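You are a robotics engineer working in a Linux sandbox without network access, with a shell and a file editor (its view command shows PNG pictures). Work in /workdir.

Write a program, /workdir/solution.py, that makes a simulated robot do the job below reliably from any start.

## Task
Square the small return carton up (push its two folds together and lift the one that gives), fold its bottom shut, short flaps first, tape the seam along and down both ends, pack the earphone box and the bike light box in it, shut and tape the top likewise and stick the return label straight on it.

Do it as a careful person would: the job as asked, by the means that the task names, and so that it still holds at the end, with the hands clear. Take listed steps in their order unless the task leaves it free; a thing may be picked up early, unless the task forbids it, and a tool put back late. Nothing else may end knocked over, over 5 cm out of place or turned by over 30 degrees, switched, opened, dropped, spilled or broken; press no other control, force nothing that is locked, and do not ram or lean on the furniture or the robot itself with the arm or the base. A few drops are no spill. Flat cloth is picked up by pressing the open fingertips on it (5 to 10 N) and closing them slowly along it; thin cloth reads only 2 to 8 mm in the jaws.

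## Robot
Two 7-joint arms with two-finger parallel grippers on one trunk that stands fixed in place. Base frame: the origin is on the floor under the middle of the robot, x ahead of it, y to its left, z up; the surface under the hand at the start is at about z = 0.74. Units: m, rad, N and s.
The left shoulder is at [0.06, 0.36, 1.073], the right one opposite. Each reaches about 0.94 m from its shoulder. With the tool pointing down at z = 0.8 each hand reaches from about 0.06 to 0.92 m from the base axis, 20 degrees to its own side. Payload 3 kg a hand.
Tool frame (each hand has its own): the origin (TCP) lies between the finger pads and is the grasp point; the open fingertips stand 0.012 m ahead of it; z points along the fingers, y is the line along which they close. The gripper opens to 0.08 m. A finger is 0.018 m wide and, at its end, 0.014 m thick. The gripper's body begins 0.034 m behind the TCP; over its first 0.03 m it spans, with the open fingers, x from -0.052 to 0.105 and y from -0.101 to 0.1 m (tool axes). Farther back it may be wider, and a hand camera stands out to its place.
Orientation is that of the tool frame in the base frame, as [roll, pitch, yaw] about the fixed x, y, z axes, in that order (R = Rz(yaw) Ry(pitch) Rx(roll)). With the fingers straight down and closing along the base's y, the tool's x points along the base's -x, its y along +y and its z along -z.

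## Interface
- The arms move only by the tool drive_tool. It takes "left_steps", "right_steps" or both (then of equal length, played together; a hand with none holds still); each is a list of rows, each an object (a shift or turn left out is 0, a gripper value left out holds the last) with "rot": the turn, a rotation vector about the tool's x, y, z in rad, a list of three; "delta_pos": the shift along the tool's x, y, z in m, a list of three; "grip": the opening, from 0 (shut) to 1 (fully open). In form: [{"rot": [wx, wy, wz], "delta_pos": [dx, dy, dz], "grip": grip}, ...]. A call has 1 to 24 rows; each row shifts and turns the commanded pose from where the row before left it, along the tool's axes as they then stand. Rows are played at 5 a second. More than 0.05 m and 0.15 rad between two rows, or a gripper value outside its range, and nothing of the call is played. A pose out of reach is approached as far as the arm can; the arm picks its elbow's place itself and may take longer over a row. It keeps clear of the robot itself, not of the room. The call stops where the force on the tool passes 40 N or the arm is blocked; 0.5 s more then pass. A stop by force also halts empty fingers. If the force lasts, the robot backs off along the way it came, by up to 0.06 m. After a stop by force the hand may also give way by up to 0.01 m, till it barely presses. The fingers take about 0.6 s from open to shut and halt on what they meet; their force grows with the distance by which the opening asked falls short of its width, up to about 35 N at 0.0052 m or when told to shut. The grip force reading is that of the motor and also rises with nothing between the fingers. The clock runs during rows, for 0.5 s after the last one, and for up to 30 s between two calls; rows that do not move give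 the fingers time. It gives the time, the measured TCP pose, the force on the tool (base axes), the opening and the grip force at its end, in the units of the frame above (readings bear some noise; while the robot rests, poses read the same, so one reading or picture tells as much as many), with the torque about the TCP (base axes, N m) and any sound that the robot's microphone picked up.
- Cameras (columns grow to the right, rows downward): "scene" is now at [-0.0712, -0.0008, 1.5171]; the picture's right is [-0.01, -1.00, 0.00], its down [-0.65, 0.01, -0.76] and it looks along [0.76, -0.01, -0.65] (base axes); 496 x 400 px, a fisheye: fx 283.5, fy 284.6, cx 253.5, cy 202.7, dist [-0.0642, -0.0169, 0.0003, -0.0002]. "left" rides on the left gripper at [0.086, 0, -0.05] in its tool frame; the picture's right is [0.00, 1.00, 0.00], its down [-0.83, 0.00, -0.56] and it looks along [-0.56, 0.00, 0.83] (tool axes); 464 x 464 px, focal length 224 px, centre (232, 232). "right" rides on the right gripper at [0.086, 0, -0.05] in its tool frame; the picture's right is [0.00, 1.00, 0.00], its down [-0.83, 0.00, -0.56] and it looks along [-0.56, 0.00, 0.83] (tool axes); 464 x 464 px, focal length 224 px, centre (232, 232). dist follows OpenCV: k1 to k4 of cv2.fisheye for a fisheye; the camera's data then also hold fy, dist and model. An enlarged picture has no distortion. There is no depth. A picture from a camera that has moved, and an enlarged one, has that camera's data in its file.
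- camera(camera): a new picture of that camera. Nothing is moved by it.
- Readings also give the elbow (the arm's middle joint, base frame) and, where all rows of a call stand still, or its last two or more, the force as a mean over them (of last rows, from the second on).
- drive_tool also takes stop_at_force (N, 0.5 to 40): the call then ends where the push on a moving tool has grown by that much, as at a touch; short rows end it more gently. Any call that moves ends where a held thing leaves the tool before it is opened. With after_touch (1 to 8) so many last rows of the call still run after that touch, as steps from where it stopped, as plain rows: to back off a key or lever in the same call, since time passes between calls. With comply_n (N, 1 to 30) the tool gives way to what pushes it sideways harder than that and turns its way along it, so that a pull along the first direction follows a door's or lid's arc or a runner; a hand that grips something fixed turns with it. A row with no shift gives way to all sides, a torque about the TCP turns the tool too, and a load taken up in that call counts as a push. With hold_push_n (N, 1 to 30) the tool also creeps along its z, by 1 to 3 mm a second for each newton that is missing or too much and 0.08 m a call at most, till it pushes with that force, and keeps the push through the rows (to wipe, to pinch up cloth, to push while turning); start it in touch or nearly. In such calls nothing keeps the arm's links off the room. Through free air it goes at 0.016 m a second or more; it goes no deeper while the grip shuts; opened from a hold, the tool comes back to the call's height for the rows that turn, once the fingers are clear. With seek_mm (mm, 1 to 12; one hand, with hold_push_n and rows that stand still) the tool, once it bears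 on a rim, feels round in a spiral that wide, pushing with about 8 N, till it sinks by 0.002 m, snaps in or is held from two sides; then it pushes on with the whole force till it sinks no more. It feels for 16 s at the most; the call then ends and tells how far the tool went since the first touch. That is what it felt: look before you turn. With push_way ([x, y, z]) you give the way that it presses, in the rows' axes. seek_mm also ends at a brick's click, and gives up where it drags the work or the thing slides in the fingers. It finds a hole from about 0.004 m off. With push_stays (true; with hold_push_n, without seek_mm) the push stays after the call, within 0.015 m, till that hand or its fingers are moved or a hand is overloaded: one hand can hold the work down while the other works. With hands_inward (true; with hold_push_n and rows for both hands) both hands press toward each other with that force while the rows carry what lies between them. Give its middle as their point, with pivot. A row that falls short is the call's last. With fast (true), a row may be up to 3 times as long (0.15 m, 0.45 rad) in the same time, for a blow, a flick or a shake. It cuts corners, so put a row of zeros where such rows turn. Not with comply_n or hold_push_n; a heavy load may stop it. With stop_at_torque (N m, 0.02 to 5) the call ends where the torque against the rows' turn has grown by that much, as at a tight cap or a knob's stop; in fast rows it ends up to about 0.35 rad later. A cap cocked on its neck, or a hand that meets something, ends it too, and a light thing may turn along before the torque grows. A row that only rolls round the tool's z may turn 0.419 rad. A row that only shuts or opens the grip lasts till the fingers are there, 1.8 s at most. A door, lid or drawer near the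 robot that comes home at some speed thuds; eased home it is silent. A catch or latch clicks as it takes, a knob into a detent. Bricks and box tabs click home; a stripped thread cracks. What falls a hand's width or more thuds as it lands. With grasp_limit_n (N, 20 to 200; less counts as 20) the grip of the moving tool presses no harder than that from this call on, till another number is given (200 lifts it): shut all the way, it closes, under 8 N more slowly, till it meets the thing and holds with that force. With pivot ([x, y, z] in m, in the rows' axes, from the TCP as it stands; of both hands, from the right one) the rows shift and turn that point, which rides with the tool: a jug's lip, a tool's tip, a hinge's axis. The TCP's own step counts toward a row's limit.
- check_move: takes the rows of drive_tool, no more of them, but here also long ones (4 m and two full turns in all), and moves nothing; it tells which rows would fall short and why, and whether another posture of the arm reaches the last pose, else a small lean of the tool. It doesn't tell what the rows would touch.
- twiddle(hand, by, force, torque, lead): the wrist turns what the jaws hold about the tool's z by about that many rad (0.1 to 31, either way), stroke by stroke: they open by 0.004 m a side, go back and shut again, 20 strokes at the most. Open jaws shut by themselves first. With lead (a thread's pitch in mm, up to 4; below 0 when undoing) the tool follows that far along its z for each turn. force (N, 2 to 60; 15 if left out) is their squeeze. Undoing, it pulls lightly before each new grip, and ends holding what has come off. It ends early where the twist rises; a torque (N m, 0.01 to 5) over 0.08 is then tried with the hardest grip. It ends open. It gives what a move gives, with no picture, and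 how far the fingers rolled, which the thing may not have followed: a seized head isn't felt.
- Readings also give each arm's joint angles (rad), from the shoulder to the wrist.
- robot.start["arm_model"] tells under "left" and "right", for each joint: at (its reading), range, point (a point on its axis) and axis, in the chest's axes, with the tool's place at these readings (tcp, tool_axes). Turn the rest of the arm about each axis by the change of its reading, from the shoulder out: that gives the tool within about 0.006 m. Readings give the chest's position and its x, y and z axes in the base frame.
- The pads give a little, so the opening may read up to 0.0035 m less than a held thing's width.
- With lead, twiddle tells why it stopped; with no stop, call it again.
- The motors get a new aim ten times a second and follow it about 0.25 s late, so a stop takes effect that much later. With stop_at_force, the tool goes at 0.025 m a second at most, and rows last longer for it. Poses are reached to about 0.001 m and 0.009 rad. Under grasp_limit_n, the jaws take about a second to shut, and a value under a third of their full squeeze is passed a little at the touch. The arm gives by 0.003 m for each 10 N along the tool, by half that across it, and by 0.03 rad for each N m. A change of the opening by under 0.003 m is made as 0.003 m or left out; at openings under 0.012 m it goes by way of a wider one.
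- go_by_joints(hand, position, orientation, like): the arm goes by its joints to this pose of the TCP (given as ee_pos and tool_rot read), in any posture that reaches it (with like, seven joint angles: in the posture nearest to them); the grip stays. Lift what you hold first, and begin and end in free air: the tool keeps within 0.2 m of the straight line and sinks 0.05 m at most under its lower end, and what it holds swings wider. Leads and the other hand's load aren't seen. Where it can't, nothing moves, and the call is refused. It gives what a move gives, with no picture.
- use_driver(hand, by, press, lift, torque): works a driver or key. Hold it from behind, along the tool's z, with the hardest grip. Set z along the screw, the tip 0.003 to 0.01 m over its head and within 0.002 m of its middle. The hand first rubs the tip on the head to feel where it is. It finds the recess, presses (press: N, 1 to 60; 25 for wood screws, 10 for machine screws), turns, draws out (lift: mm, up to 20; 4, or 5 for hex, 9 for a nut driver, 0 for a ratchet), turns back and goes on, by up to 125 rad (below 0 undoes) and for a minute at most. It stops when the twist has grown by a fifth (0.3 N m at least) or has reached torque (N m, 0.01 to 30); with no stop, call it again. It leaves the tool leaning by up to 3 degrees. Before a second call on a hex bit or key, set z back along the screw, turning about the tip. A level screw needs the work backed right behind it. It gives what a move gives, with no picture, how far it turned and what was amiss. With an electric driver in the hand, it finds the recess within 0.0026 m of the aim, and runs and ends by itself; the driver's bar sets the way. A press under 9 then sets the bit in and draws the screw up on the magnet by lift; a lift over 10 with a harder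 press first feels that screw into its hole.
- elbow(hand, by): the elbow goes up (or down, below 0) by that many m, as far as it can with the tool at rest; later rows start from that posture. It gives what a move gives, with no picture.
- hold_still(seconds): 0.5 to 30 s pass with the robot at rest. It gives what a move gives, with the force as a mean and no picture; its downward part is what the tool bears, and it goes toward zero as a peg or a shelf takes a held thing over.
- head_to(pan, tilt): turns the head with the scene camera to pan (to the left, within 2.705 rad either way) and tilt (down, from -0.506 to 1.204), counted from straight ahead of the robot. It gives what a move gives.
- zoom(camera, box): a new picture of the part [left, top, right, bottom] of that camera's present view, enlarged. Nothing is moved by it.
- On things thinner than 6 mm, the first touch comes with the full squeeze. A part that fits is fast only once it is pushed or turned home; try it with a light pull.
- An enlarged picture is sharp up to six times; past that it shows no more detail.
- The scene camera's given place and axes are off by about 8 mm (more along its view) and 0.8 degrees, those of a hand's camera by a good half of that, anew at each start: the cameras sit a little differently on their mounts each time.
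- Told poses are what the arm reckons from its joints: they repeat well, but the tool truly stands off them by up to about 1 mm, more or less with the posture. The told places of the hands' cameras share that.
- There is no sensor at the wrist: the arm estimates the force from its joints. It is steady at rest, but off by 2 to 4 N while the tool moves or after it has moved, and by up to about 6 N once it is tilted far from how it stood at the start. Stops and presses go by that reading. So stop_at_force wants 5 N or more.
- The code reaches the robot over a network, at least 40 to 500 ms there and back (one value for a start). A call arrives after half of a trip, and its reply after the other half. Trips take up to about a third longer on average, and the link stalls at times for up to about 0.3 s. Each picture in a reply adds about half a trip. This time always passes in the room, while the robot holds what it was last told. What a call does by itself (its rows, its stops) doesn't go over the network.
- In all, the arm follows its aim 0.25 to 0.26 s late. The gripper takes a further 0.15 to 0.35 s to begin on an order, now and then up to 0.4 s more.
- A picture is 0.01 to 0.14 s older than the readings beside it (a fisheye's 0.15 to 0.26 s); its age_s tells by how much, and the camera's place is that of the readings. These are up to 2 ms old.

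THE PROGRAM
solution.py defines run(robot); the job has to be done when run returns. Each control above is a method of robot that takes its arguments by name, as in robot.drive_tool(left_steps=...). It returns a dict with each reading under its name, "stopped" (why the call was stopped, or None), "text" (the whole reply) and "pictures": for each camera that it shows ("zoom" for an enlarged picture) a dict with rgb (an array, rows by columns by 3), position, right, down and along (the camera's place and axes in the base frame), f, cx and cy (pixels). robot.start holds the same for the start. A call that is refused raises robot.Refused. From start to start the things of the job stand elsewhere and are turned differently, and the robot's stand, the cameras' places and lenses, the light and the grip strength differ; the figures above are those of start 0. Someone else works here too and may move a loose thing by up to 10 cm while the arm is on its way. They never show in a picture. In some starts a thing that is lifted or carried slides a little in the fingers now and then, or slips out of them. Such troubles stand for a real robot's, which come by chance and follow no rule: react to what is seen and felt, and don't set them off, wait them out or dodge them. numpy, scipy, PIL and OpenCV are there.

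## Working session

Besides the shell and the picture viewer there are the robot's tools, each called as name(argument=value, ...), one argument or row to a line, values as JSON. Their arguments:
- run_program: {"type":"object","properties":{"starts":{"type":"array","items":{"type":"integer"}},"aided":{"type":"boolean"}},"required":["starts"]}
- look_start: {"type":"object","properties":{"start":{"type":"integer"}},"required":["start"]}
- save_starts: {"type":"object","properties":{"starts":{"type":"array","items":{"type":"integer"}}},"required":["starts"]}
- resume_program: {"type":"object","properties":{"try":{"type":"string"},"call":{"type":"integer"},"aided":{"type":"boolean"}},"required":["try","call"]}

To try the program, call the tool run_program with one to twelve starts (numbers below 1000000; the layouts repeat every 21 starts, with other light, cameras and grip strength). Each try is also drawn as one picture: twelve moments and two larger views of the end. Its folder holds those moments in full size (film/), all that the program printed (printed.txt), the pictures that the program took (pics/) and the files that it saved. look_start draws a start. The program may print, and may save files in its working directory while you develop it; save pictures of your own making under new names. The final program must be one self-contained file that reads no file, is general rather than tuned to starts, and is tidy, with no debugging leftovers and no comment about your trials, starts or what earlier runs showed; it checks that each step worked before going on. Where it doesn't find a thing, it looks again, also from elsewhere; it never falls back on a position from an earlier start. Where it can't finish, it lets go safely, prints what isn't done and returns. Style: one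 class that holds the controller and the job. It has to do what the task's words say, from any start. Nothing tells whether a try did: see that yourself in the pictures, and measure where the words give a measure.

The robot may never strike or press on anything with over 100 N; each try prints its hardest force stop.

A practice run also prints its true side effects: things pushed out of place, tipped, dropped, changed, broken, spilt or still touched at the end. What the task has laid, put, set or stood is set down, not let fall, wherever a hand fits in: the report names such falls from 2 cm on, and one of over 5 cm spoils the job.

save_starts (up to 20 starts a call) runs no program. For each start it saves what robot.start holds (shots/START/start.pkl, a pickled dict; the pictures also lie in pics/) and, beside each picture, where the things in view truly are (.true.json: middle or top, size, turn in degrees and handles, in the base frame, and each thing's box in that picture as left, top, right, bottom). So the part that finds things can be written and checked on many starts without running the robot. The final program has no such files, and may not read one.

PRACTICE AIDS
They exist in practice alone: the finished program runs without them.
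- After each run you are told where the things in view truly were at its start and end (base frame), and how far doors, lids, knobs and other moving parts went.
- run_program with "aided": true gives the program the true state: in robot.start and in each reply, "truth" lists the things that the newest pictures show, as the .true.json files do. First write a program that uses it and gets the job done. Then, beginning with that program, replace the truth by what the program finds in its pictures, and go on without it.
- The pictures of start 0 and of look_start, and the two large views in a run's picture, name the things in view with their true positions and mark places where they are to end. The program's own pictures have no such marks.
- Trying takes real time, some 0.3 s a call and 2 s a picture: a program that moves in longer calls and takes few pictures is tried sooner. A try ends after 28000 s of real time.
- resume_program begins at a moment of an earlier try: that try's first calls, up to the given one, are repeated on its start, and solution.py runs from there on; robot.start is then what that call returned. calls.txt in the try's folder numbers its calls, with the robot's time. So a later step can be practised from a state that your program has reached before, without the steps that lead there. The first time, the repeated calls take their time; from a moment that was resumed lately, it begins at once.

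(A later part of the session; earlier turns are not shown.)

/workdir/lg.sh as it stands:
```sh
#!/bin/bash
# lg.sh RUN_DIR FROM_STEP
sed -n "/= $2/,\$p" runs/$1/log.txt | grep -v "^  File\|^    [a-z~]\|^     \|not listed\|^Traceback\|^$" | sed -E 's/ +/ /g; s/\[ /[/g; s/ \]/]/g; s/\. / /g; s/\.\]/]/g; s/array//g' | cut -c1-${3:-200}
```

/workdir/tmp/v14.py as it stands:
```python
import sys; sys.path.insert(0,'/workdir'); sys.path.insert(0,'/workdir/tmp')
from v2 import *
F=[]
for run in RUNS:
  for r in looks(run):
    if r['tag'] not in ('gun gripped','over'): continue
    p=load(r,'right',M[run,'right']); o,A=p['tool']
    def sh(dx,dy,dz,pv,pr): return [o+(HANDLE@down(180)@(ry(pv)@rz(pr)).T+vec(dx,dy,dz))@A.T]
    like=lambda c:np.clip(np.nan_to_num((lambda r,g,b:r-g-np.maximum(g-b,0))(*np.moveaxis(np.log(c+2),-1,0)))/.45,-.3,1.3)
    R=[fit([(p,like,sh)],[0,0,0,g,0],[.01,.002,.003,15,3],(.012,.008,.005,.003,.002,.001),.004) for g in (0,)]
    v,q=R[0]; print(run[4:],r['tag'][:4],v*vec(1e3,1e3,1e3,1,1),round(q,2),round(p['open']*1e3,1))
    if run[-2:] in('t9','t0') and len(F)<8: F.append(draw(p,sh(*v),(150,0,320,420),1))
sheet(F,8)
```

```bash
cd /workdir && for f in 8 9 10 11 12 13; do echo "--- v$f"; cat tmp/v$f.py; done; cat tmp/g2.py; python3 tmp/v14.py | head -70
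```

```text
--- v8
import sys; sys.path.insert(0,'/workdir'); sys.path.insert(0,'/workdir/tmp')
from v2 import *
F=[]
for run in RUNS:
    r=looks(run)[0]
    for h in HANDS:
        p=load(r,h); v,q,sh=calib(p); print(run,h,v[:3]*1e3,M[run,h][:3]*1e3,round(q,2))
    F.append(p['rgb'].astype(np.uint8))
sheet(F,4,size=300)
--- v9
import sys; sys.path.insert(0,'/workdir'); sys.path.insert(0,'/workdir/tmp')
from v2 import *
def gs(x,y,yaw,a0,a1,w,z1,hx,hy,hr,hz,yy):
    return placed([block((a0,a1),span(w,yy),span(z1))+GUN_GRIP,np.array([(hx+hr*cos(a),hy+hr*sin(a),TABLE+hz) for a in range(0,360,20)])],x,y,yaw)
V=[]
for run in RUNS:
    L=looks(run); g=L[0]['truth']['red tape gun']; tr=(*g['centre'][:2],g['yaw'])
    for r in [L[0]]+pick('gun high',[run])[:1]+pick('gun low',[run])[:1]+pick('label high',[run])[:0]+pick('carton short1 90',[run])[:1]:
      for h in r['files']:
        if h=='scene' or (h=='left' and r['tag']=='park'): continue
        p=load(r,h,M[run,h]); V.append((p,likeness(p,'gun'),lambda *v,tr=tr:gs(*tr,*v)))
v,q=fit(V,[-.102,.025,.011,.015,.0365,.009,.0365,.058,0],[.005]*9,(.012,.008,.005,.003,.003,.003),.008); print(v*1e3,q)
--- v10
import sys; sys.path.insert(0,'/workdir'); sys.path.insert(0,'/workdir/tmp')
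from v2 import *
K={'card':(flat_shape,TABLE+.008,180),'earphone box':(box_shape(BOXES['earphone box']),TABLE+.025,180),'bike light box':(box_shape(BOXES['bike light box']),TABLE+.03,180),'gun':(gun_shape,TABLE+.05,360),'label':(label_shape,FEEDER,180)}
for run in RUNS:
    L=looks(run); r=L[0]; T=r['truth']; P={h:load(r,h,M[run,h]) for h in HANDS}
    fl=pick('flat 130',[run])[0]['flat']; T2=pick('flat 130',[run])[0]['truth']
    T=dict(pick('survey 2',[run])[0]['truth'],**T)
    tr={'card':(fl[0],fl[1],fl[3]),'gun':(*T['red tape gun']['centre'][:2],T['red tape gun']['yaw']),'label':(*T['return label']['centre'][:2],T['return label']['yaw']+90)}
    for n in BOXES: tr[n]=(*T[n]['centre'][:2],T[n]['yaw']+90)
    for k,(sh,z,per) in K.items():
        s=f'{run[4:]:8}{k[:5]:6}'
        for h in HANDS:
            t=time.time(); g,sc=spot(P[h],k,sh,z,per); t=time.time()-t
            err=lambda v:vec(*(v[:2]-tr[k][:2])*1e3,wrap(v[2]-tr[k][2],per))
            s+=f' | {h[0]} {sc:.2f} {err(g)}'
            if sc>.25:
                try: v,q=fit([(P[h],likeness(P[h],k),sh)],g,[.02,.02,10],(.02,.012,.008,.005,.004,.004),.008); s+=f' -> {err(v)} {q:.2f}'
                except Exception as e: s+=repr(e)[:30]
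        print(s,'%.1fs'%t)
--- v11
import sys; sys.path.insert(0,'/workdir'); sys.path.insert(0,'/workdir/tmp')
from v2 import *
def fs(x,y,yaw,x0,x1,y0,y1,z): return placed([block((x0,x1),(y0,y1),(TABLE,TABLE+z))],x,y,yaw)
V=[]
for run in RUNS:
    for r in pick('flat 130',[run])+pick('flat 90',[run]):
      tr=(*r['flat'][:2],r['flat'][3])
      for h in HANDS:
        p=load(r,h,M[run,h]); V.append((p,likeness(p,'card'),lambda *v,tr=tr:fs(*tr,*v)))
v,q=fit(V,[-.124,.124,-.183,.183,.009],[.005]*5,(.012,.008,.005,.004,.004)); print(v*1e3,q)
sheet([draw(V[k][0],V[k][2](*v),(90,60,370,280),2) for k in (2,3,6,7)],2)
for run in RUNS:
    for r in pick('flat 130',[run]):
      tr=vec(*r['flat'][:2],r['flat'][3]); P=[load(r,h,M[run,h]) for h in HANDS]
      w,q=fit([(p,likeness(p,'card'),lambda *a:fs(*a,*v)) for p in P],tr+rng.normal(size=3)*vec(.01,.01,4),[.02,.02,10]); print(run,(w-tr)*vec(1e3,1e3,1),round(q,2))
for run in RUNS:
    r=pick('tube 130',[run])[0]; t=r['truth']['back wall']; P=[load(r,h,M[run,h]) for h in HANDS]
    w,q=fit([(p,likeness(p,'card'),lying_shape) for p in P],[*r['carton'][:2],0,0],[.02,.02,10,5]); print(run,(w-vec(*t['centre'][:2],0,0))*vec(1e3,1e3,1,1),round(q,2),t['axis'],t['now'],t['centre'],r['carton'])
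--- v12
import sys; sys.path.insert(0,'/workdir'); sys.path.insert(0,'/workdir/tmp')
from v2 import *
import json,glob
def start(n):
    S=pickle.load(open(f'/workdir/shots/{n}/start.pkl','rb')); r={'now':S,'files':{c:f'/workdir/shots/{n}/pics/000_{c}.png' for c in HANDS}}
    P={h:load(r,h) for h in HANDS}; return {h:load(r,h,calib(P[h])[0]) for h in HANDS}
def truth(n):
    T={}
    for f in glob.glob(f'/workdir/shots/{n}/pics/*.true.json'):
        d=json.load(open(f))
        for t in (d if isinstance(d,list) else [v for v in d.values() if isinstance(v,list)][0]): T[t['name']]=t
    return T
if __name__=='__main__':
  K={'earphone box':('left',box_shape(BOXES['earphone box']),TABLE+.034,180,'earphone box',90),'bike light box':('left',box_shape(BOXES['bike light box']),TABLE+.04,180,'bike light box',90),'gun':('right',gun_shape,TABLE+.05,360,'red tape gun',0),'label':('right',label_shape,FEEDER,180,'return label',90)}
  LAY={}
  for n in range(20):
    P=start(n); T=truth(n); s=f'{n}'; LAY[n]={}
    for k,(h,sh,z,per,name,turn) in K.items():
        g,sc=spot(P[h],k,sh,z,per); v,q=fit([(P[h],likeness(P[h],k),sh)],g,[.02,.02,10],(.03,.02,.012,.008,.005,.004),.008); LAY[n][k]=v
        if name in T: t=T[name]; LAY[n][k]=vec(*t['centre'][:2],t['yaw']+turn); s+=f" | {sc:.2f} {q:.2f} {vec(*(v[:2]-t['centre'][:2])*1e3,wrap(v[2]-t['yaw']-turn,per))}"
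        else: s+=f" | {sc:.2f} {q:.2f} ?{v*vec(1e3,1e3,1)}"
    print(s)
  pickle.dump(LAY,open('/workdir/tmp/layouts.pkl','wb'))
--- v13
import sys; sys.path.insert(0,'/workdir'); sys.path.insert(0,'/workdir/tmp')
from v2 import *
def test(tag,h,kind,sh,z,per,tr):
    out=[]
    for r in pick(tag):
        p=load(r,h,M[r['run'],h]); t=vec(*tr(r)); g,sc=spot(p,kind,sh,z,per)
        v,q=fit([(p,likeness(p,kind),sh)],g,[.02,.02,10],(.02,.012,.008,.005,.003,.003),.008)
        out.append([*(v[:2]-t[:2])*1e3,wrap(v[2]-t[2],per),sc*10,q*10])
    o=np.array(out); print(tag,len(o),'mean',o.mean(0),'std',o.std(0),'max',abs(o[:,:3]).max(0),'min',o[:,3:].min(0)); return o
T=lambda n,turn:(lambda r:(*r['truth'][n]['centre'][:2],r['truth'][n]['yaw']+turn))
for n,S in BOXES.items():
    for t in ('box ','boxnear '): test(t+n,'left',n,box_shape(S),TABLE+S[2],180,T(n,90))
for t in ('label high','before label'): print(test(t,'right','label',label_shape,FEEDER,180,T('return label',90)))
for t in ('gun high','gun low'): o=test(t,'right','gun',gun_shape,TABLE+.05,360,T('red tape gun',0)); 
print(o[:,:3].T)
for tag in ('flat 130',):
    E=[]
    for r in pick(tag):
      tr=vec(*r['flat'][:2],r['flat'][3]); P=[load(r,h,M[r['run'],h]) for h in HANDS]
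      w,q=fit([(p,likeness(p,'card'),flat_shape) for p in P],tr+rng.normal(size=3)*vec(.01,.01,4),[.02,.02,10]); E.append([*(w-tr)*vec(1e3,1e3,1),q*10])
    print(np.array(E).T)
import sys; sys.path.insert(0,'/workdir/tmp')
from hand import *
from k8 import *
J=Job.__new__(Job); J.rim=RIM_UPRIGHT
def wr(h,p,R):
    q,e,m=kin.reach(h,p,R,np.array(HOME[h])); return q,e,m
for y,dy in ((0,0),(0,-4),(.09,0),(.09,4)):
    J.carton=Place(.64-.15*y,y,-18+75*y+dy)
    place=Place(*J.carton.point(vec(0,HALF_W/2,0))[:2],J.carton.yaw,J.rim+CARD)
    Rr=np.vstack([world(hand(w),*J.holding_tab(place,0,w)[:2]) for w in (0,.02)])
    for az,lean,x in ((160,54,.04),(180,54,.04),(195,54,.04),(180,45,.04),(180,60,.04)):
        A=down(az)@rx(lean); out=[]
        for yy,z in ((.16,.1),(.062,-.007)):
            p,R,_=J.steadying(x,yy,z,A); q,e,m=wr('left',p,R); out.append('e%.0f q4 %.2f'%(e*1e3,q[3]))
        print(y,dy,az,lean,out,'gap %.0f'%(1e3*gap(Rr,world(hand(.08),p,R))),q)
start0 gun  [-3.9  0.1 -1.  -0.   0.4] 0.91 21.8
start0 over [-4.6  0.3 -0.2 -0.6  0.1] 0.89 21.8
start0 gun  [-5.1  0.2 -1.3  0.   0.3] 0.89 21.8
start0 over [-6.5  0.7 -0.3 -0.5  0.1] 0.86 21.8
start13 gun  [-7.3 -0.1 -1.5  0.2  0.4] 0.85 22.0
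start13 over [-11.8   0.2   0.7   0.6   0.1] 0.85 22.0
start16 gun  [-7.9  0.4 -0.4 -0.1  0.3] 0.93 22.1
start16 over [-6.1  0.7 -0.1 -0.2  0.1] 0.93 22.1
start16 gun  [-6.3  0.5 -0.6 -0.1  0.3] 0.93 22.1
start16 over [-5.9  0.7  0.3 -0.7  0.1] 0.96 22.1
start16 gun  [-7.4  0.5 -0.  -0.   0.2] 0.88 22.1
start16 over [-7.4  0.5  0.7 -0.1  0.2] 0.93 22.1
start2 gun  [-5.1 -0.1  0.2 -0.4 -0.2] 0.93 21.9
start2 over [-7.3 -0.5  0.3 -0.9 -0.3] 0.93 21.9
start2 gun  [-6.5  0.1  0.  -0.7 -0.2] 0.85 21.9
start2 over [-5.3 -0.1  0.8 -1.1 -0.3] 0.91 21.9
start4 gun  [-6.5  0.4  0.1 -0.   0.1] 0.9 22.1
start4 over [-8.   0.3  3.5 -0.8 -0.1] 0.86 22.1
start4 gun  [-4.9  0.2  1.8  0.1  0.1] 0.91 22.1
start4 over [-7.5  0.6  4.7  0.2 -0.1] 0.93 22.1
start4 gun  [-7.6  0.1 -0.5 -0.1  0.1] 0.93 22.1
start4 over [-10.7   0.7   2.9  -1.   -0.1] 0.85 22.1
start4 gun  [-3.8  0.1  1.3 -0.6  0. ] 0.84 22.1
start6 gun  [-4.7  0.  -0.2  0.5 -0.2] 0.84 22.0
start6 over [-6.6  0.2  2.9 -0.  -0.3] 0.88 22.0
start6 gun  [-7.3 -0.1 -0.8  0.5 -0.1] 0.77 22.0
start6 over [-9.2  0.   2.  -0.4 -0.3] 0.84 22.0
start6 gun  [-6.6 -0.3 -1.1  0.1 -0.2] 0.78 22.0
start6 over [-9.3 -0.1  2.1 -0.3 -0.3] 0.89 22.0
start6 gun  [-5.7  0.3 -0.2  0.3 -0.1] 0.86 22.0
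start6 over [-7.  -0.1  3.3 -0.1 -0.4] 0.86 22.0
start9 gun  [-4.3 -0.   0.6  0.2  0.3] 0.97 22.0
start9 over [-4.2  0.2  1.1 -0.1  0.2] 0.97 22.0
start9 gun  [-4.9  0.   0.3  0.1  0.3] 0.96 22.0
start9 over [-14.4   0.4  15.  -11.    0. ] 0.88 21.8
```

```bash
cd /workdir && ./lg.sh 060_start4 tape1 190 | head -60 | cut -c1-190; cat runs/060_start4/printed.txt | tail -5; grep -n "packed\|inside" runs/060_start0/log.txt | sed -E 's/.*in\[/in[/' | cut -c1-200
```

```text
===== tape1 call 198 clock 288.9
carton [0.6298 0.0675 0] -9.8 moved [-1 -1.3]
carton [0.6295 0.0676 0] -9.8 moved [-0.3 0.1]
[314 #219] gun: l e[1.1 -1 6.8] F[1 -0 13] w78.3 r e[0.1 -0.7 0.6] F[1 -3 -0] w22.1 T[-0.25 -0.08 -0.24] | bb=90 fb=89.8 lb=89.7 lw=88.2 rb=89.7 | d[0.1 -0.4] -0.0 in[0.632, 0.067, 0.906]
[322 #224] raised: l e[1.1 -1 6.7] F[0 0 14] w78.3 r e[-0.6 -0.5 0.3] F[-1 -1 -4] w22.1 T[-0.14 0.21 -0.17] | bb=90 fb=89.8 lb=89.7 lw=88.2 rb=89.7 | d[0.1 -0.7] -0.0 in[0.632, 0.067, 0.906]
[325 #227] over: l e[1.1 -1 6.7] F[1 -0 13] w78.3 r e[0.2 -0.2 -0.5] F[-1 -3 -3] w22.1 T[0.21 -0 -0.1] | bb=90 fb=89.8 lb=89.7 lw=88.2 rb=89.7 | d[0.1 -0.4] -0.0 in[0.632, 0.067, 0.906]
[328 #229] press 0.0010 5.7: l e[1.1 -0.9 6.6] F[1 -0 13] w78.3 r e[-0 -0.3 3.4] F[0 -3 2] w22.1 T[0.15 0.11 0.11]
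[330 #230] press 0.0019 7.0: l e[1.1 -0.9 6.6] F[1 -0 13] w78.5 r e[-0.1 -0.4 4.3] F[1 -3 4] w22.1 T[0.14 0.12 0.1]
[332 #231] roll [0.08 0.014 -4] 0.0019 9.2 heard: rip: l e[1.1 -0.9 6.6] F[1 -0 13] w78.5 r e[0.1 -0.2 4.4] F[0 -3 6] w22.1 T[0.02 0.05 0.08]
[333 #232] roll [0.055 0.014 -8] 0.0016 6.7 heard: rip: l e[1.1 -0.9 6.5] F[1 -0 13] w78.5 r e[-0.2 -0.2 3.9] F[1 -2 3] w22.1 T[0.09 0.33 0.11]
[333 #232] far part: l e[1.1 -0.9 6.5] F[1 -0 13] w78.5 r e[-0.2 -0.2 3.9] F[1 -2 3] w22.1 T[0.09 0.33 0.11]
[340 #235] steadied: l e[0.5 0.2 6.2] F[-5 -2 17] w80.1 r e[-0.4 -0.3 3.6] F[0 -2 4] w22.1 T[0.04 0.12 0.31]
[342 #236] press 0.0019 7.9: l e[0.5 0.3 6.2] F[-5 -2 17] w80.1 r e[0.2 -0.1 3.8] F[-1 -2 5] w22.1 T[-0.02 0.03 0.43]
[345 #237] roll [0.023 0.014 -3.707] 0.0019 8.7 heard: rip: l e[0.5 0.7 6.2] F[-5 -1 17] w80.1 r e[-0.2 0.5 4] F[1 -2 5] w22.1 T[0.06 0.14 0.17]
[348 #238] roll [-0.009 0.014 0.587] 0.0018 9.1 heard: rip, rip: l e[0.5 0.8 6.2] F[-5 -1 17] w80.1 r e[0.3 0.2 4] F[-1 -2 6] w22.1 T[-0.17 0.22 0.1]
[351 #239] roll [-0.042 0.014 4.88] 0.0015 9.4 heard: rip, rip: l e[0.5 0.8 6.2] F[-5 -1 17] w80.1 r e[0.9 0 4] F[1 -2 6] w22.1 T[0.08 0.2 -0.1]
[354 #240] roll [-0.074 0.014 6] 0.0012 9.6 heard: rip: l e[0.5 0.8 6.2] F[-5 -1 17] w80.1 r e[0.3 -0.3 3.8] F[-0 -2 6] w22.1 T[-0.04 0.12 -0.17]
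[357 #241] roll [-0.106 0.014 6] 0.0008 9.5 heard: rip: l e[0.5 0.8 6.2] F[-5 -1 17] w80.1 r e[0.1 0.3 3.5] F[3 -2 6] w22.1 T[0.24 0.18 -0.01]
[357 #241] top: l e[0.5 0.8 6.2] F[-5 -1 17] w80.1 r e[0.1 0.3 3.5] F[3 -2 6] w22.1 T[0.24 0.18 -0.01]
[376 #245] round: l e[0.7 0.8 6.2] F[-5 -1 17] w80.1 r e[-0.1 -0 -1.4] F[-2 -3 -3] w22.1 T[0.07 -0.19 0.11]
[378 #246] press 0.0004 4.9: l e[1.9 0.4 6.1] F[-2 -2 17] w80.1 r e[-2.8 0.6 -1.1] F[-7 -4 -4] w22.1 T[0.08 -0.29 0.11]
[379 #247] press 0.0010 5.0: l e[1.9 0.4 6.1] F[-1 -2 17] w80.1 r e[-3.5 0.6 -1.1] F[-7 -4 -4] w22.1 T[0.09 -0.31 0.1]
[381 #248] press 0.0016 5.6: l e[2 0.3 6.1] F[-1 -2 17] w80.1 r e[-3.6 -0.4 -0.7] F[-8 -3 -5] w22.1 T[-0.06 -0.31 0.1]
[383 #249] roll [-0.124 -0.033 104] 0.0016 3.3 heard: rip: l e[2.2 0.1 6.1] F[-0 -2 17] w80.1 r e[-3.1 0.2 -1.6] F[-6 -1 -3] w22.1 T[0.03 0.03 0]
[385 #250] roll [-0.124 -0.056 104] 0.0024 4.8 heard: rip: l e[2.3 0.2 6.1] F[0 -2 17] w80.1 r e[-3.7 0.3 -1.2] F[-7 -3 -4] w22.1 T[-0.06 -0.07 -0.1]
[392 #252] away heard: snap: l e[2.3 0.4 6.1] F[1 -2 16] w80.1 r e[-1.2 -0.6 -0.9] F[-1 -3 -4] w22.1 T[-0.09 -0.12 0.22] | bb=90.2 fb=90.3 lb=90 lw=88.2 rb=90 | d[3.8 -0.6] 1.2 in[0.635, 0.0
[407 #259] gun back: l e[-1.1 -0.2 -0.7] F[-0 0 -0] w80.1 r e[1.5 2.9 8.8] F[-1 -1 13] w22.1 T[-0.19 0.46 -0.07] | bb=90.2 fb=90.3 lb=90 lw=88.2 rb=90 | d[2.5 -0.6] 1.2 in[0.634, 0.067, 0.90
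carton [0.6324 0.0671 0] -8.6 moved [3 -0]
carton [0.6316 0.0668 0] -8.6 moved [-0.8 -0.3]
[435 #279] pushed round: l e[-0.2 0.3 0.3] F[0 0 -1] w0.0 r e[0.6 0.1 0.6] F[3 -2 -0] w0.0 | bb=90.1 fb=90.3 lw=88.2 rb=90 | d[-15.6 16.2] -0.6 in[0.632, 0.065, 0.906]
carton [0.6316 0.0682 0] -99.2 moved [-1.3 -0.2]
carton [0.6313 0.0674 0] -99.2 moved [0.8 -0.2]
[460 #296] pushed round: l e[-0.5 0.1 1.6] F[1 0 -1] w0.0 r e[1 -0.7 1.3] F[2 -4 -0] w0.0 | bb=90.1 fb=90.2 lb=89.9 lw=88.2 rb=89.9 in[0.627, 0.068, 0.906]
carton [0.6296 0.0681 0] -11.5 moved [-1.7 0.4]
carton [0.6289 0.068 0] -11.5 moved [-0.7 -0.2]
[489 #318] gun: l e[0.7 0.2 6.2] F[-2 -0 12] w80.1 r e[1.3 -0.9 2.1] F[2 -2 0] w22.1 T[-0.2 0.48 -0.11] | bb=90.1 fb=90.2 lb=89.9 lw=88.2 | d[0.6 0.3] 0.0 in[0.628, 0.068, 0.906]
[497 #323] raised: l e[0.7 0.1 6.2] F[-2 0 12] w80.1 r e[0.7 -1.3 1.8] F[-0 -2 -4] w22.1 T[-0.13 0.13 -0.01] | bb=90.1 fb=90.2 lb=89.9 lw=88.2 | d[0.6 0.3] 0.0 in[0.628, 0.068, 0.906]
[500 #326] over: l e[0.7 0.2 6.2] F[-2 0 11] w80.1 r e[1.1 -1.2 2.3] F[-0 -3 -4] w22.1 T[-0.06 0.01 -0.12] | bb=90.1 fb=90.2 lb=89.9 lw=88.2 | d[0.3 0.4] 0.0 in[0.628, 0.068, 0.906]
[504 #328] press 0.0010 -0.9: l e[0.7 0.1 6.2] F[-2 0 11] w80.1 r e[1.4 -1.2 2.5] F[-1 -2 -5] w22.1 T[-0 0.08 0.05]
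[505 #329] press 0.0046 7.0: l e[0.7 0.1 6.2] F[-2 0 11] w80.1 r e[1.3 -1 5.9] F[0 -2 3] w22.1 T[0.11 -0.06 0.1]
[509 #330] roll [-0.063 0.014 6] 0.0046 8.4 heard: rip, rip, rip: l e[0.7 0.2 6.2] F[-2 0 11] w80.1 r e[1 -0.2 5.8] F[0 -1 5] w22.1 T[-0.02 -0.17 -0.12]
[512 #331] roll [-0.106 0.014 6] 0.0044 7.3 heard: rip: l e[0.7 0.2 6.2] F[-2 0 11] w80.1 r e[1.2 -0.6 5.8] F[0 -2 4] w22.1 T[-0.03 0.06 -0.02]
[512 #331] top: l e[0.7 0.2 6.2] F[-2 0 11] w80.1 r e[1.2 -0.6 5.8] F[0 -2 4] w22.1 T[-0.03 0.06 -0.02]
[532 #335] round: l e[0.7 0.2 6.2] F[-2 0 11] w80.1 r e[0.5 0.1 1.5] F[-1 -2 -4] w22.1 T[-0.03 -0.03 0.23]
[534 #336] press 0.0046 7.1: l e[1.9 0.6 6.3] F[2 -0 9] w80.1 r e[-2.8 -0.2 1.2] F[-8 -3 -4] w22.1 T[-0.03 0.13 0.2]
[536 #337] roll [-0.124 -0.033 104] 0.0046 5.9 heard: rip: l e[1.8 0.6 6.3] F[2 -1 9] w80.1 r e[-2.9 -0.1 0.4] F[-6 -2 -2] w22.1 T[0.12 0.18 -0.03]
[538 #338] roll [-0.124 -0.056 104] 0.0048 7.3 heard: rip: l e[1.8 0.7 6.3] F[2 -1 9] w80.1 r e[-3 0 1] F[-8 -2 -3] w22.1 T[-0 -0.05 -0.08]
[544 #340] away heard: snap: l e[1.2 0.8 6.2] F[-1 -1 11] w80.1 r e[0 -1.1 1] F[-0 -2 -4] w22.1 T[0.01 0.03 -0.01] | bb=90.1 bt=2.8 fb=90.1 lb=89.8 lw=88.2 | d[4.1 -0.4] 2.4 in[0.631, 0.067,
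[560 #347] gun back: l e[-0.6 1.2 0.8] F[-0 -1 -0] w79.8 r e[1.9 2.6 6.9] F[0 1 9] w22.1 T[0.01 0.37 0.02] | bb=90.1 fb=90.1 lb=89.8 lw=88.2 | d[3.3 -1.6] 2.4 in[0.631, 0.066, 0.906][([0.63,
elbow -0.4081 [([0.5 , -0.39, -0.32, 2.22, -0.12, 1.29, 0.24]), ([0.3 , -0.37, -0.15, 2.22, -0.05, 1.28, 0.18])]
===== turn call 353 clock 568.2
carton [0.6322 0.0662 0] -9.2 moved [3.6 -1.1]
carton [0.6319 0.0658 0] -9.2 moved [-0.3 -0.4]
[584 #367] clamped: l e[-0.1 5.5 1.7] F[-3 9 3] w79.8 r e[3 -5.3 9.5] F[-4 -15 26] w80.1 | bb=90.1 fb=90.1 lb=89.8 lw=88.2 | d[0.5 1.1] 0.0 in[0.631, 0.067, 0.906]
[587 #369] lifted: l e[-0.4 5.9 1] F[-4 9 1] w80.1 r e[1.8 -4.9 -1.7] F[1 -12 0] w80.1
[592 #370] half turned: l e[0.7 5.7 0.6] F[-4 10 3] w79.8 r e[1.5 -5.9 -2.3] F[0 -12 -2] w80.1
[596 #371] turned: l e[1.8 6.2 0.5] F[-0 9 1] w79.8 r e[0.4 -4.6 -2.7] F[-3 -11 -1] w80.1 | bb=90.1 fb=90.1 lb=89.8 lw=88.2 | d[-4.1 13.3] -2.4 in[0.631, 0.078, 0.888]
[600 #374] set down: l e[1.8 6.5 -0.1] F[-1 12 2] w79.8 r e[0.1 -4.3 -1.7] F[-3 -12 4] w80.1 | bb=90.1 fb=90.1 lb=89.8 lw=88.2 | d[-4.3 13.4] -2.4
elbow -0.383 [([-0.09, -0.37, 0.2 , 2.22, 0.08, 1.28, 0.07]), ([0.29, -0.36, -0.14, 2.22, -0.05, 1.28, 0.18])]
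===== spread call 380 clock 611.7
once more, because: stopped in row 2 (left hand): the held thing left the tool; the commanded pose is now the measured one
once more, because: stopped in row 13 (left hand): the held thing left the tool; the commanded pose is now the measured one
FAILED in tape2 Trouble('stopped in row 10 (right hand): the held thing left the tool; the commanded pose is now the measured one')
2:['bike light box', 'carton', 'earphone box', 'inside', 'return label']
in[0.639, 0.0, 0.748][([0.643, -0.001, 0.761], 162.0, 0), ([0.759, 0.445, 0.76], 0.0, 0)]
in[0.639, 0.0, 0.748][([0.644, -0.001, 0.761], 162.0, 0), ([0.759, 0.445, 0.76], 0.0, 0)]
in[0.639, 0.0, 0.748][([0.644, -0.001, 0.761], 162.0, 0), ([0.644, 0.0, 0.803], -19.0, 0)]
in[0.639, 0.0, 0.748][([0.644, -0.001, 0.761], 162.0, 0), ([0.644, 0.0, 0.798], -19.0, 0)]
```

```bash
cd /workdir && for r in runs/060_start*; do echo $r; grep -h "clamped\|lifted\|set down" $r/log.txt | sed -E 's/ +/ /g; s/\[ /[/g; s/ \]/]/g; s/\. / /g; s/\.\]/]/g' | cut -c1-120; done; cat tmp/hand.py; cat tmp/k8.py | head -30
```

```text
runs/060_start0
[527 #274] clamped: l e[2.4 6.5 -1.6] F[-0 11 2] w79.6 r e[0.7 -4.1 -0.7] F[0 -9 4] w80.0 | bb=90.1 fb=90.3 lb=90 lw=87.
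[530 #276] lifted: l e[3.1 6 -1.6] F[-2 9 -0] w79.6 r e[0.8 -4.4 -2] F[2 -7 2] w80.0
[544 #281] set down: l e[2.5 5.6 -1] F[-4 10 6] w80.0 r e[2 -4.8 -1.1] F[3 -9 6] w80.0 | bb=90.1 fb=90.2 lb=89.9 lw=87.5
runs/060_start13
runs/060_start16
[524 #275] clamped: l e[1.4 5.9 -1.5] F[2 7 -0] w79.8 r e[-0.2 -3.6 0.5] F[1 -8 3] w80.0 | bb=90.2 fb=90.3 lb=90 lw=87.5
[528 #277] lifted: l e[1.5 5.9 -2.1] F[0 7 -2] w79.8 r e[-0.6 -3.8 -0.1] F[-0 -6 2] w80.0
[542 #282] set down: l e[1.8 5.4 -0.8] F[-2 8 2] w80.0 r e[2.1 -4.7 -1] F[4 -7 2] w80.0 | bb=90.2 fb=90.2 lb=89.9 lw=87.
runs/060_start18
runs/060_start2
[514 #290] clamped: l e[1.9 6.4 -0.5] F[-3 9 1] w79.8 r e[1.1 -4.1 0.9] F[-3 -9 2] w80.1 | bb=90.1 fb=90.3 lw=87.5 rb=90
[516 #292] lifted: l e[1.9 5.8 -0.6] F[-2 10 -2] w79.8 r e[0.9 -4.5 -0.2] F[-2 -7 -1] w80.1
[530 #297] set down: l e[2.7 5.4 -0.5] F[-5 9 1] w80.1 r e[2.8 -4.9 -1.3] F[-0 -9 3] w80.1 | bb=90.1 fb=90.2 lw=87.5 rb=
runs/060_start4
[584 #367] clamped: l e[-0.1 5.5 1.7] F[-3 9 3] w79.8 r e[3 -5.3 9.5] F[-4 -15 26] w80.1 | bb=90.1 fb=90.1 lb=89.8 lw=88
[587 #369] lifted: l e[-0.4 5.9 1] F[-4 9 1] w80.1 r e[1.8 -4.9 -1.7] F[1 -12 0] w80.1
[600 #374] set down: l e[1.8 6.5 -0.1] F[-1 12 2] w79.8 r e[0.1 -4.3 -1.7] F[-3 -12 4] w80.1 | bb=90.1 fb=90.1 lb=89.8 l
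runs/060_start6
[581 #353] clamped: l e[0.5 6.1 0.8] F[3 8 0] w80.2 r e[-0.9 -4.4 -0.1] F[0 -9 5] w80.2 | bb=90.2 fb=90.1 lb=89.9 lw=87.
[583 #355] lifted: l e[0.5 5.8 0.6] F[3 8 -1] w80.2 r e[-1.7 -4.4 -0.8] F[1 -8 0] w80.2
[596 #360] set down: l e[0.4 5.9 -0.3] F[1 7 1] w80.2 r e[0.5 -4.2 -0.8] F[3 -9 5] w80.2 | bb=90.2 fb=90.1 lb=89.9 lw=87
runs/060_start9
[454 #274] clamped: l e[1 6.4 0.4] F[-2 10 2] w79.9 r e[0.5 -4.1 0.6] F[0 -10 2] w79.9 | bb=90.2 fb=90.3 rb=90 | d[1.8 0
[457 #276] lifted: l e[0.9 5.7 0.2] F[-2 10 1] w79.9 r e[0.4 -4.8 -0.4] F[-0 -7 -2] w79.9
[470 #281] set down: l e[0.9 5.7 -0.6] F[-2 11 1] w79.9 r e[1.3 -4.8 -1.1] F[2 -9 0] w79.9 | bb=90.2 fb=90.2 lw=87.5 rb=
import sys; sys.path.insert(0,'/workdir')
import numpy as np
from job import *
from scipy.spatial import cKDTree
def boxpts(x,y,z,d=.006):
    g=[np.linspace(a,b,max(2,int(abs(b-a)/d)+1)) for a,b in (x,y,z)]
    P=np.stack(np.meshgrid(*g,indexing='ij'),-1); m=np.ones(P.shape[:3],bool); m[1:-1,1:-1,1:-1]=False
    return P[m]
def cyl(r,z0,z1):
    a,z=np.meshgrid(np.linspace(0,6.28,40),np.arange(z0,z1,.008)); return np.c_[r*np.cos(a).ravel(),r*np.sin(a).ravel(),z.ravel()]
def hand(w):
    P=[boxpts((-.009,.009),(s*w/2,s*(w/2+.013)),(-.007,.012),.004) for s in (1,-1)]+[boxpts((-.01,.01),(s*w/2,s*(w/2+.025)),(-.034,-.012)) for s in (1,-1)]
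    P+=[boxpts((-.022,.022),(-.102,.102),(-.105,-.034)),boxpts((-.052,-.028),(-.017,.017),(-.079,-.04)),boxpts((.07,.105),(-.015,.015),(-.079,-.045)),boxpts((.02,.08),(-.01,.01),(-.09,-.07)),cyl(.05,-.28,-.105),boxpts((-.03,.03),(-.09,0),(-.145,-.11))]
    return np.vstack(P)
def world(P,p,R): return P@R.T+p
def gap(A,B): return cKDTree(A).query(B)[0].min()
if __name__=='__main__':
    t=60; R=down(270)@rx(90-t); z=R[:,2]; print(z)
    A=np.vstack([world(hand(w),vec(-.02,0,.002)-.024*z+vec(sin(t),0,cos(t))*w/2,R) for w in (0,.02)])
    T=cKDTree(A); res=[]
    for x in (.025,.036):
      for cam in range(0,360,15):
        for tilt in range(-30,46,10):
          for roll in range(-30,31,10):
            Rl=down(cam,tilt)@rx(roll); H=hand(0)@Rl.T; low=H[H[:,2].argmin()]
            if low@Rl[:,2]<0.005: continue
            B=H-low+vec(x,0,0); res.append((round(T.query(B[::3])[0].min(),3),x,cam,tilt,roll,round(np.degrees(np.arccos(min(1,-Rl[2,2]))))))
    for lim in (15,25,35):
        print(lim,sorted([r for r in res if r[5]<=lim],reverse=True)[:10])
import sys; sys.path.insert(0,'/workdir')
import kin, numpy as np, json
from job import *
from scipy.optimize import least_squares
np.set_printoptions(precision=2,suppress=True,linewidth=200)
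def solve(h,p,R,q3,q0):
    def f(x):
        q=np.insert(x,2,q3); pc,Rc=kin.fk(h,q); return np.r_[p-pc,.3*Rotation.from_matrix(R@Rc.T).as_rotvec()]
    r=least_squares(f,np.delete(q0,2)); return np.insert(r.x,2,q3),r.cost
def follow(h,poses,q,q3=0):
    for p,R in poses:
        p0,R0=kin.fk(h,q); rv=Rotation.from_matrix(R0.T@R).as_rotvec()
        for s in np.linspace(0,1,7)[1:]:
            q,c=solve(h,p0+(p-p0)*s,R0@Rotation.from_rotvec(rv*s).as_matrix(),q3,q)
    return q,c
if __name__=='__main__':
  for n in range(20):
    d=json.load(open(f'shots/{n}/pics/000_scene.true.json')); L=d if isinstance(d,list) else [v for v in d.values() if isinstance(v,list)][0]
    t=[t for t in L if t['name']=='return label']
    if not t: print(n,'none'); continue
    t=t[0]; P=Place(*t['centre'][:2],t['yaw']+90,.815); out=[]
    for side,pitch in ((270,54),(270,62)):
        R=P.axes@down(side)@rx((90-pitch)*(-1 if side==90 else 1))
        q,c=follow('right',[(vec(.55,-.35,1.05),down(side+P.yaw)),(P.point(vec(-.07,0,.05)),R)],np.array(HOME['right']))
        out.append('q5 %.2f q6 %.2f q7 %.2f c%.0e'%(q[4],q[5],q[6],c))
    print(n,P.origin[:2],P.yaw,R[:,2],out)
  for y in (0,.09):
   for yaw in (-18+75*y,10,43,80):
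    P=Place(.64-.15*y,y,yaw,.843); out=[]
    for side,pitch in ((270,56),(270,62)):
```

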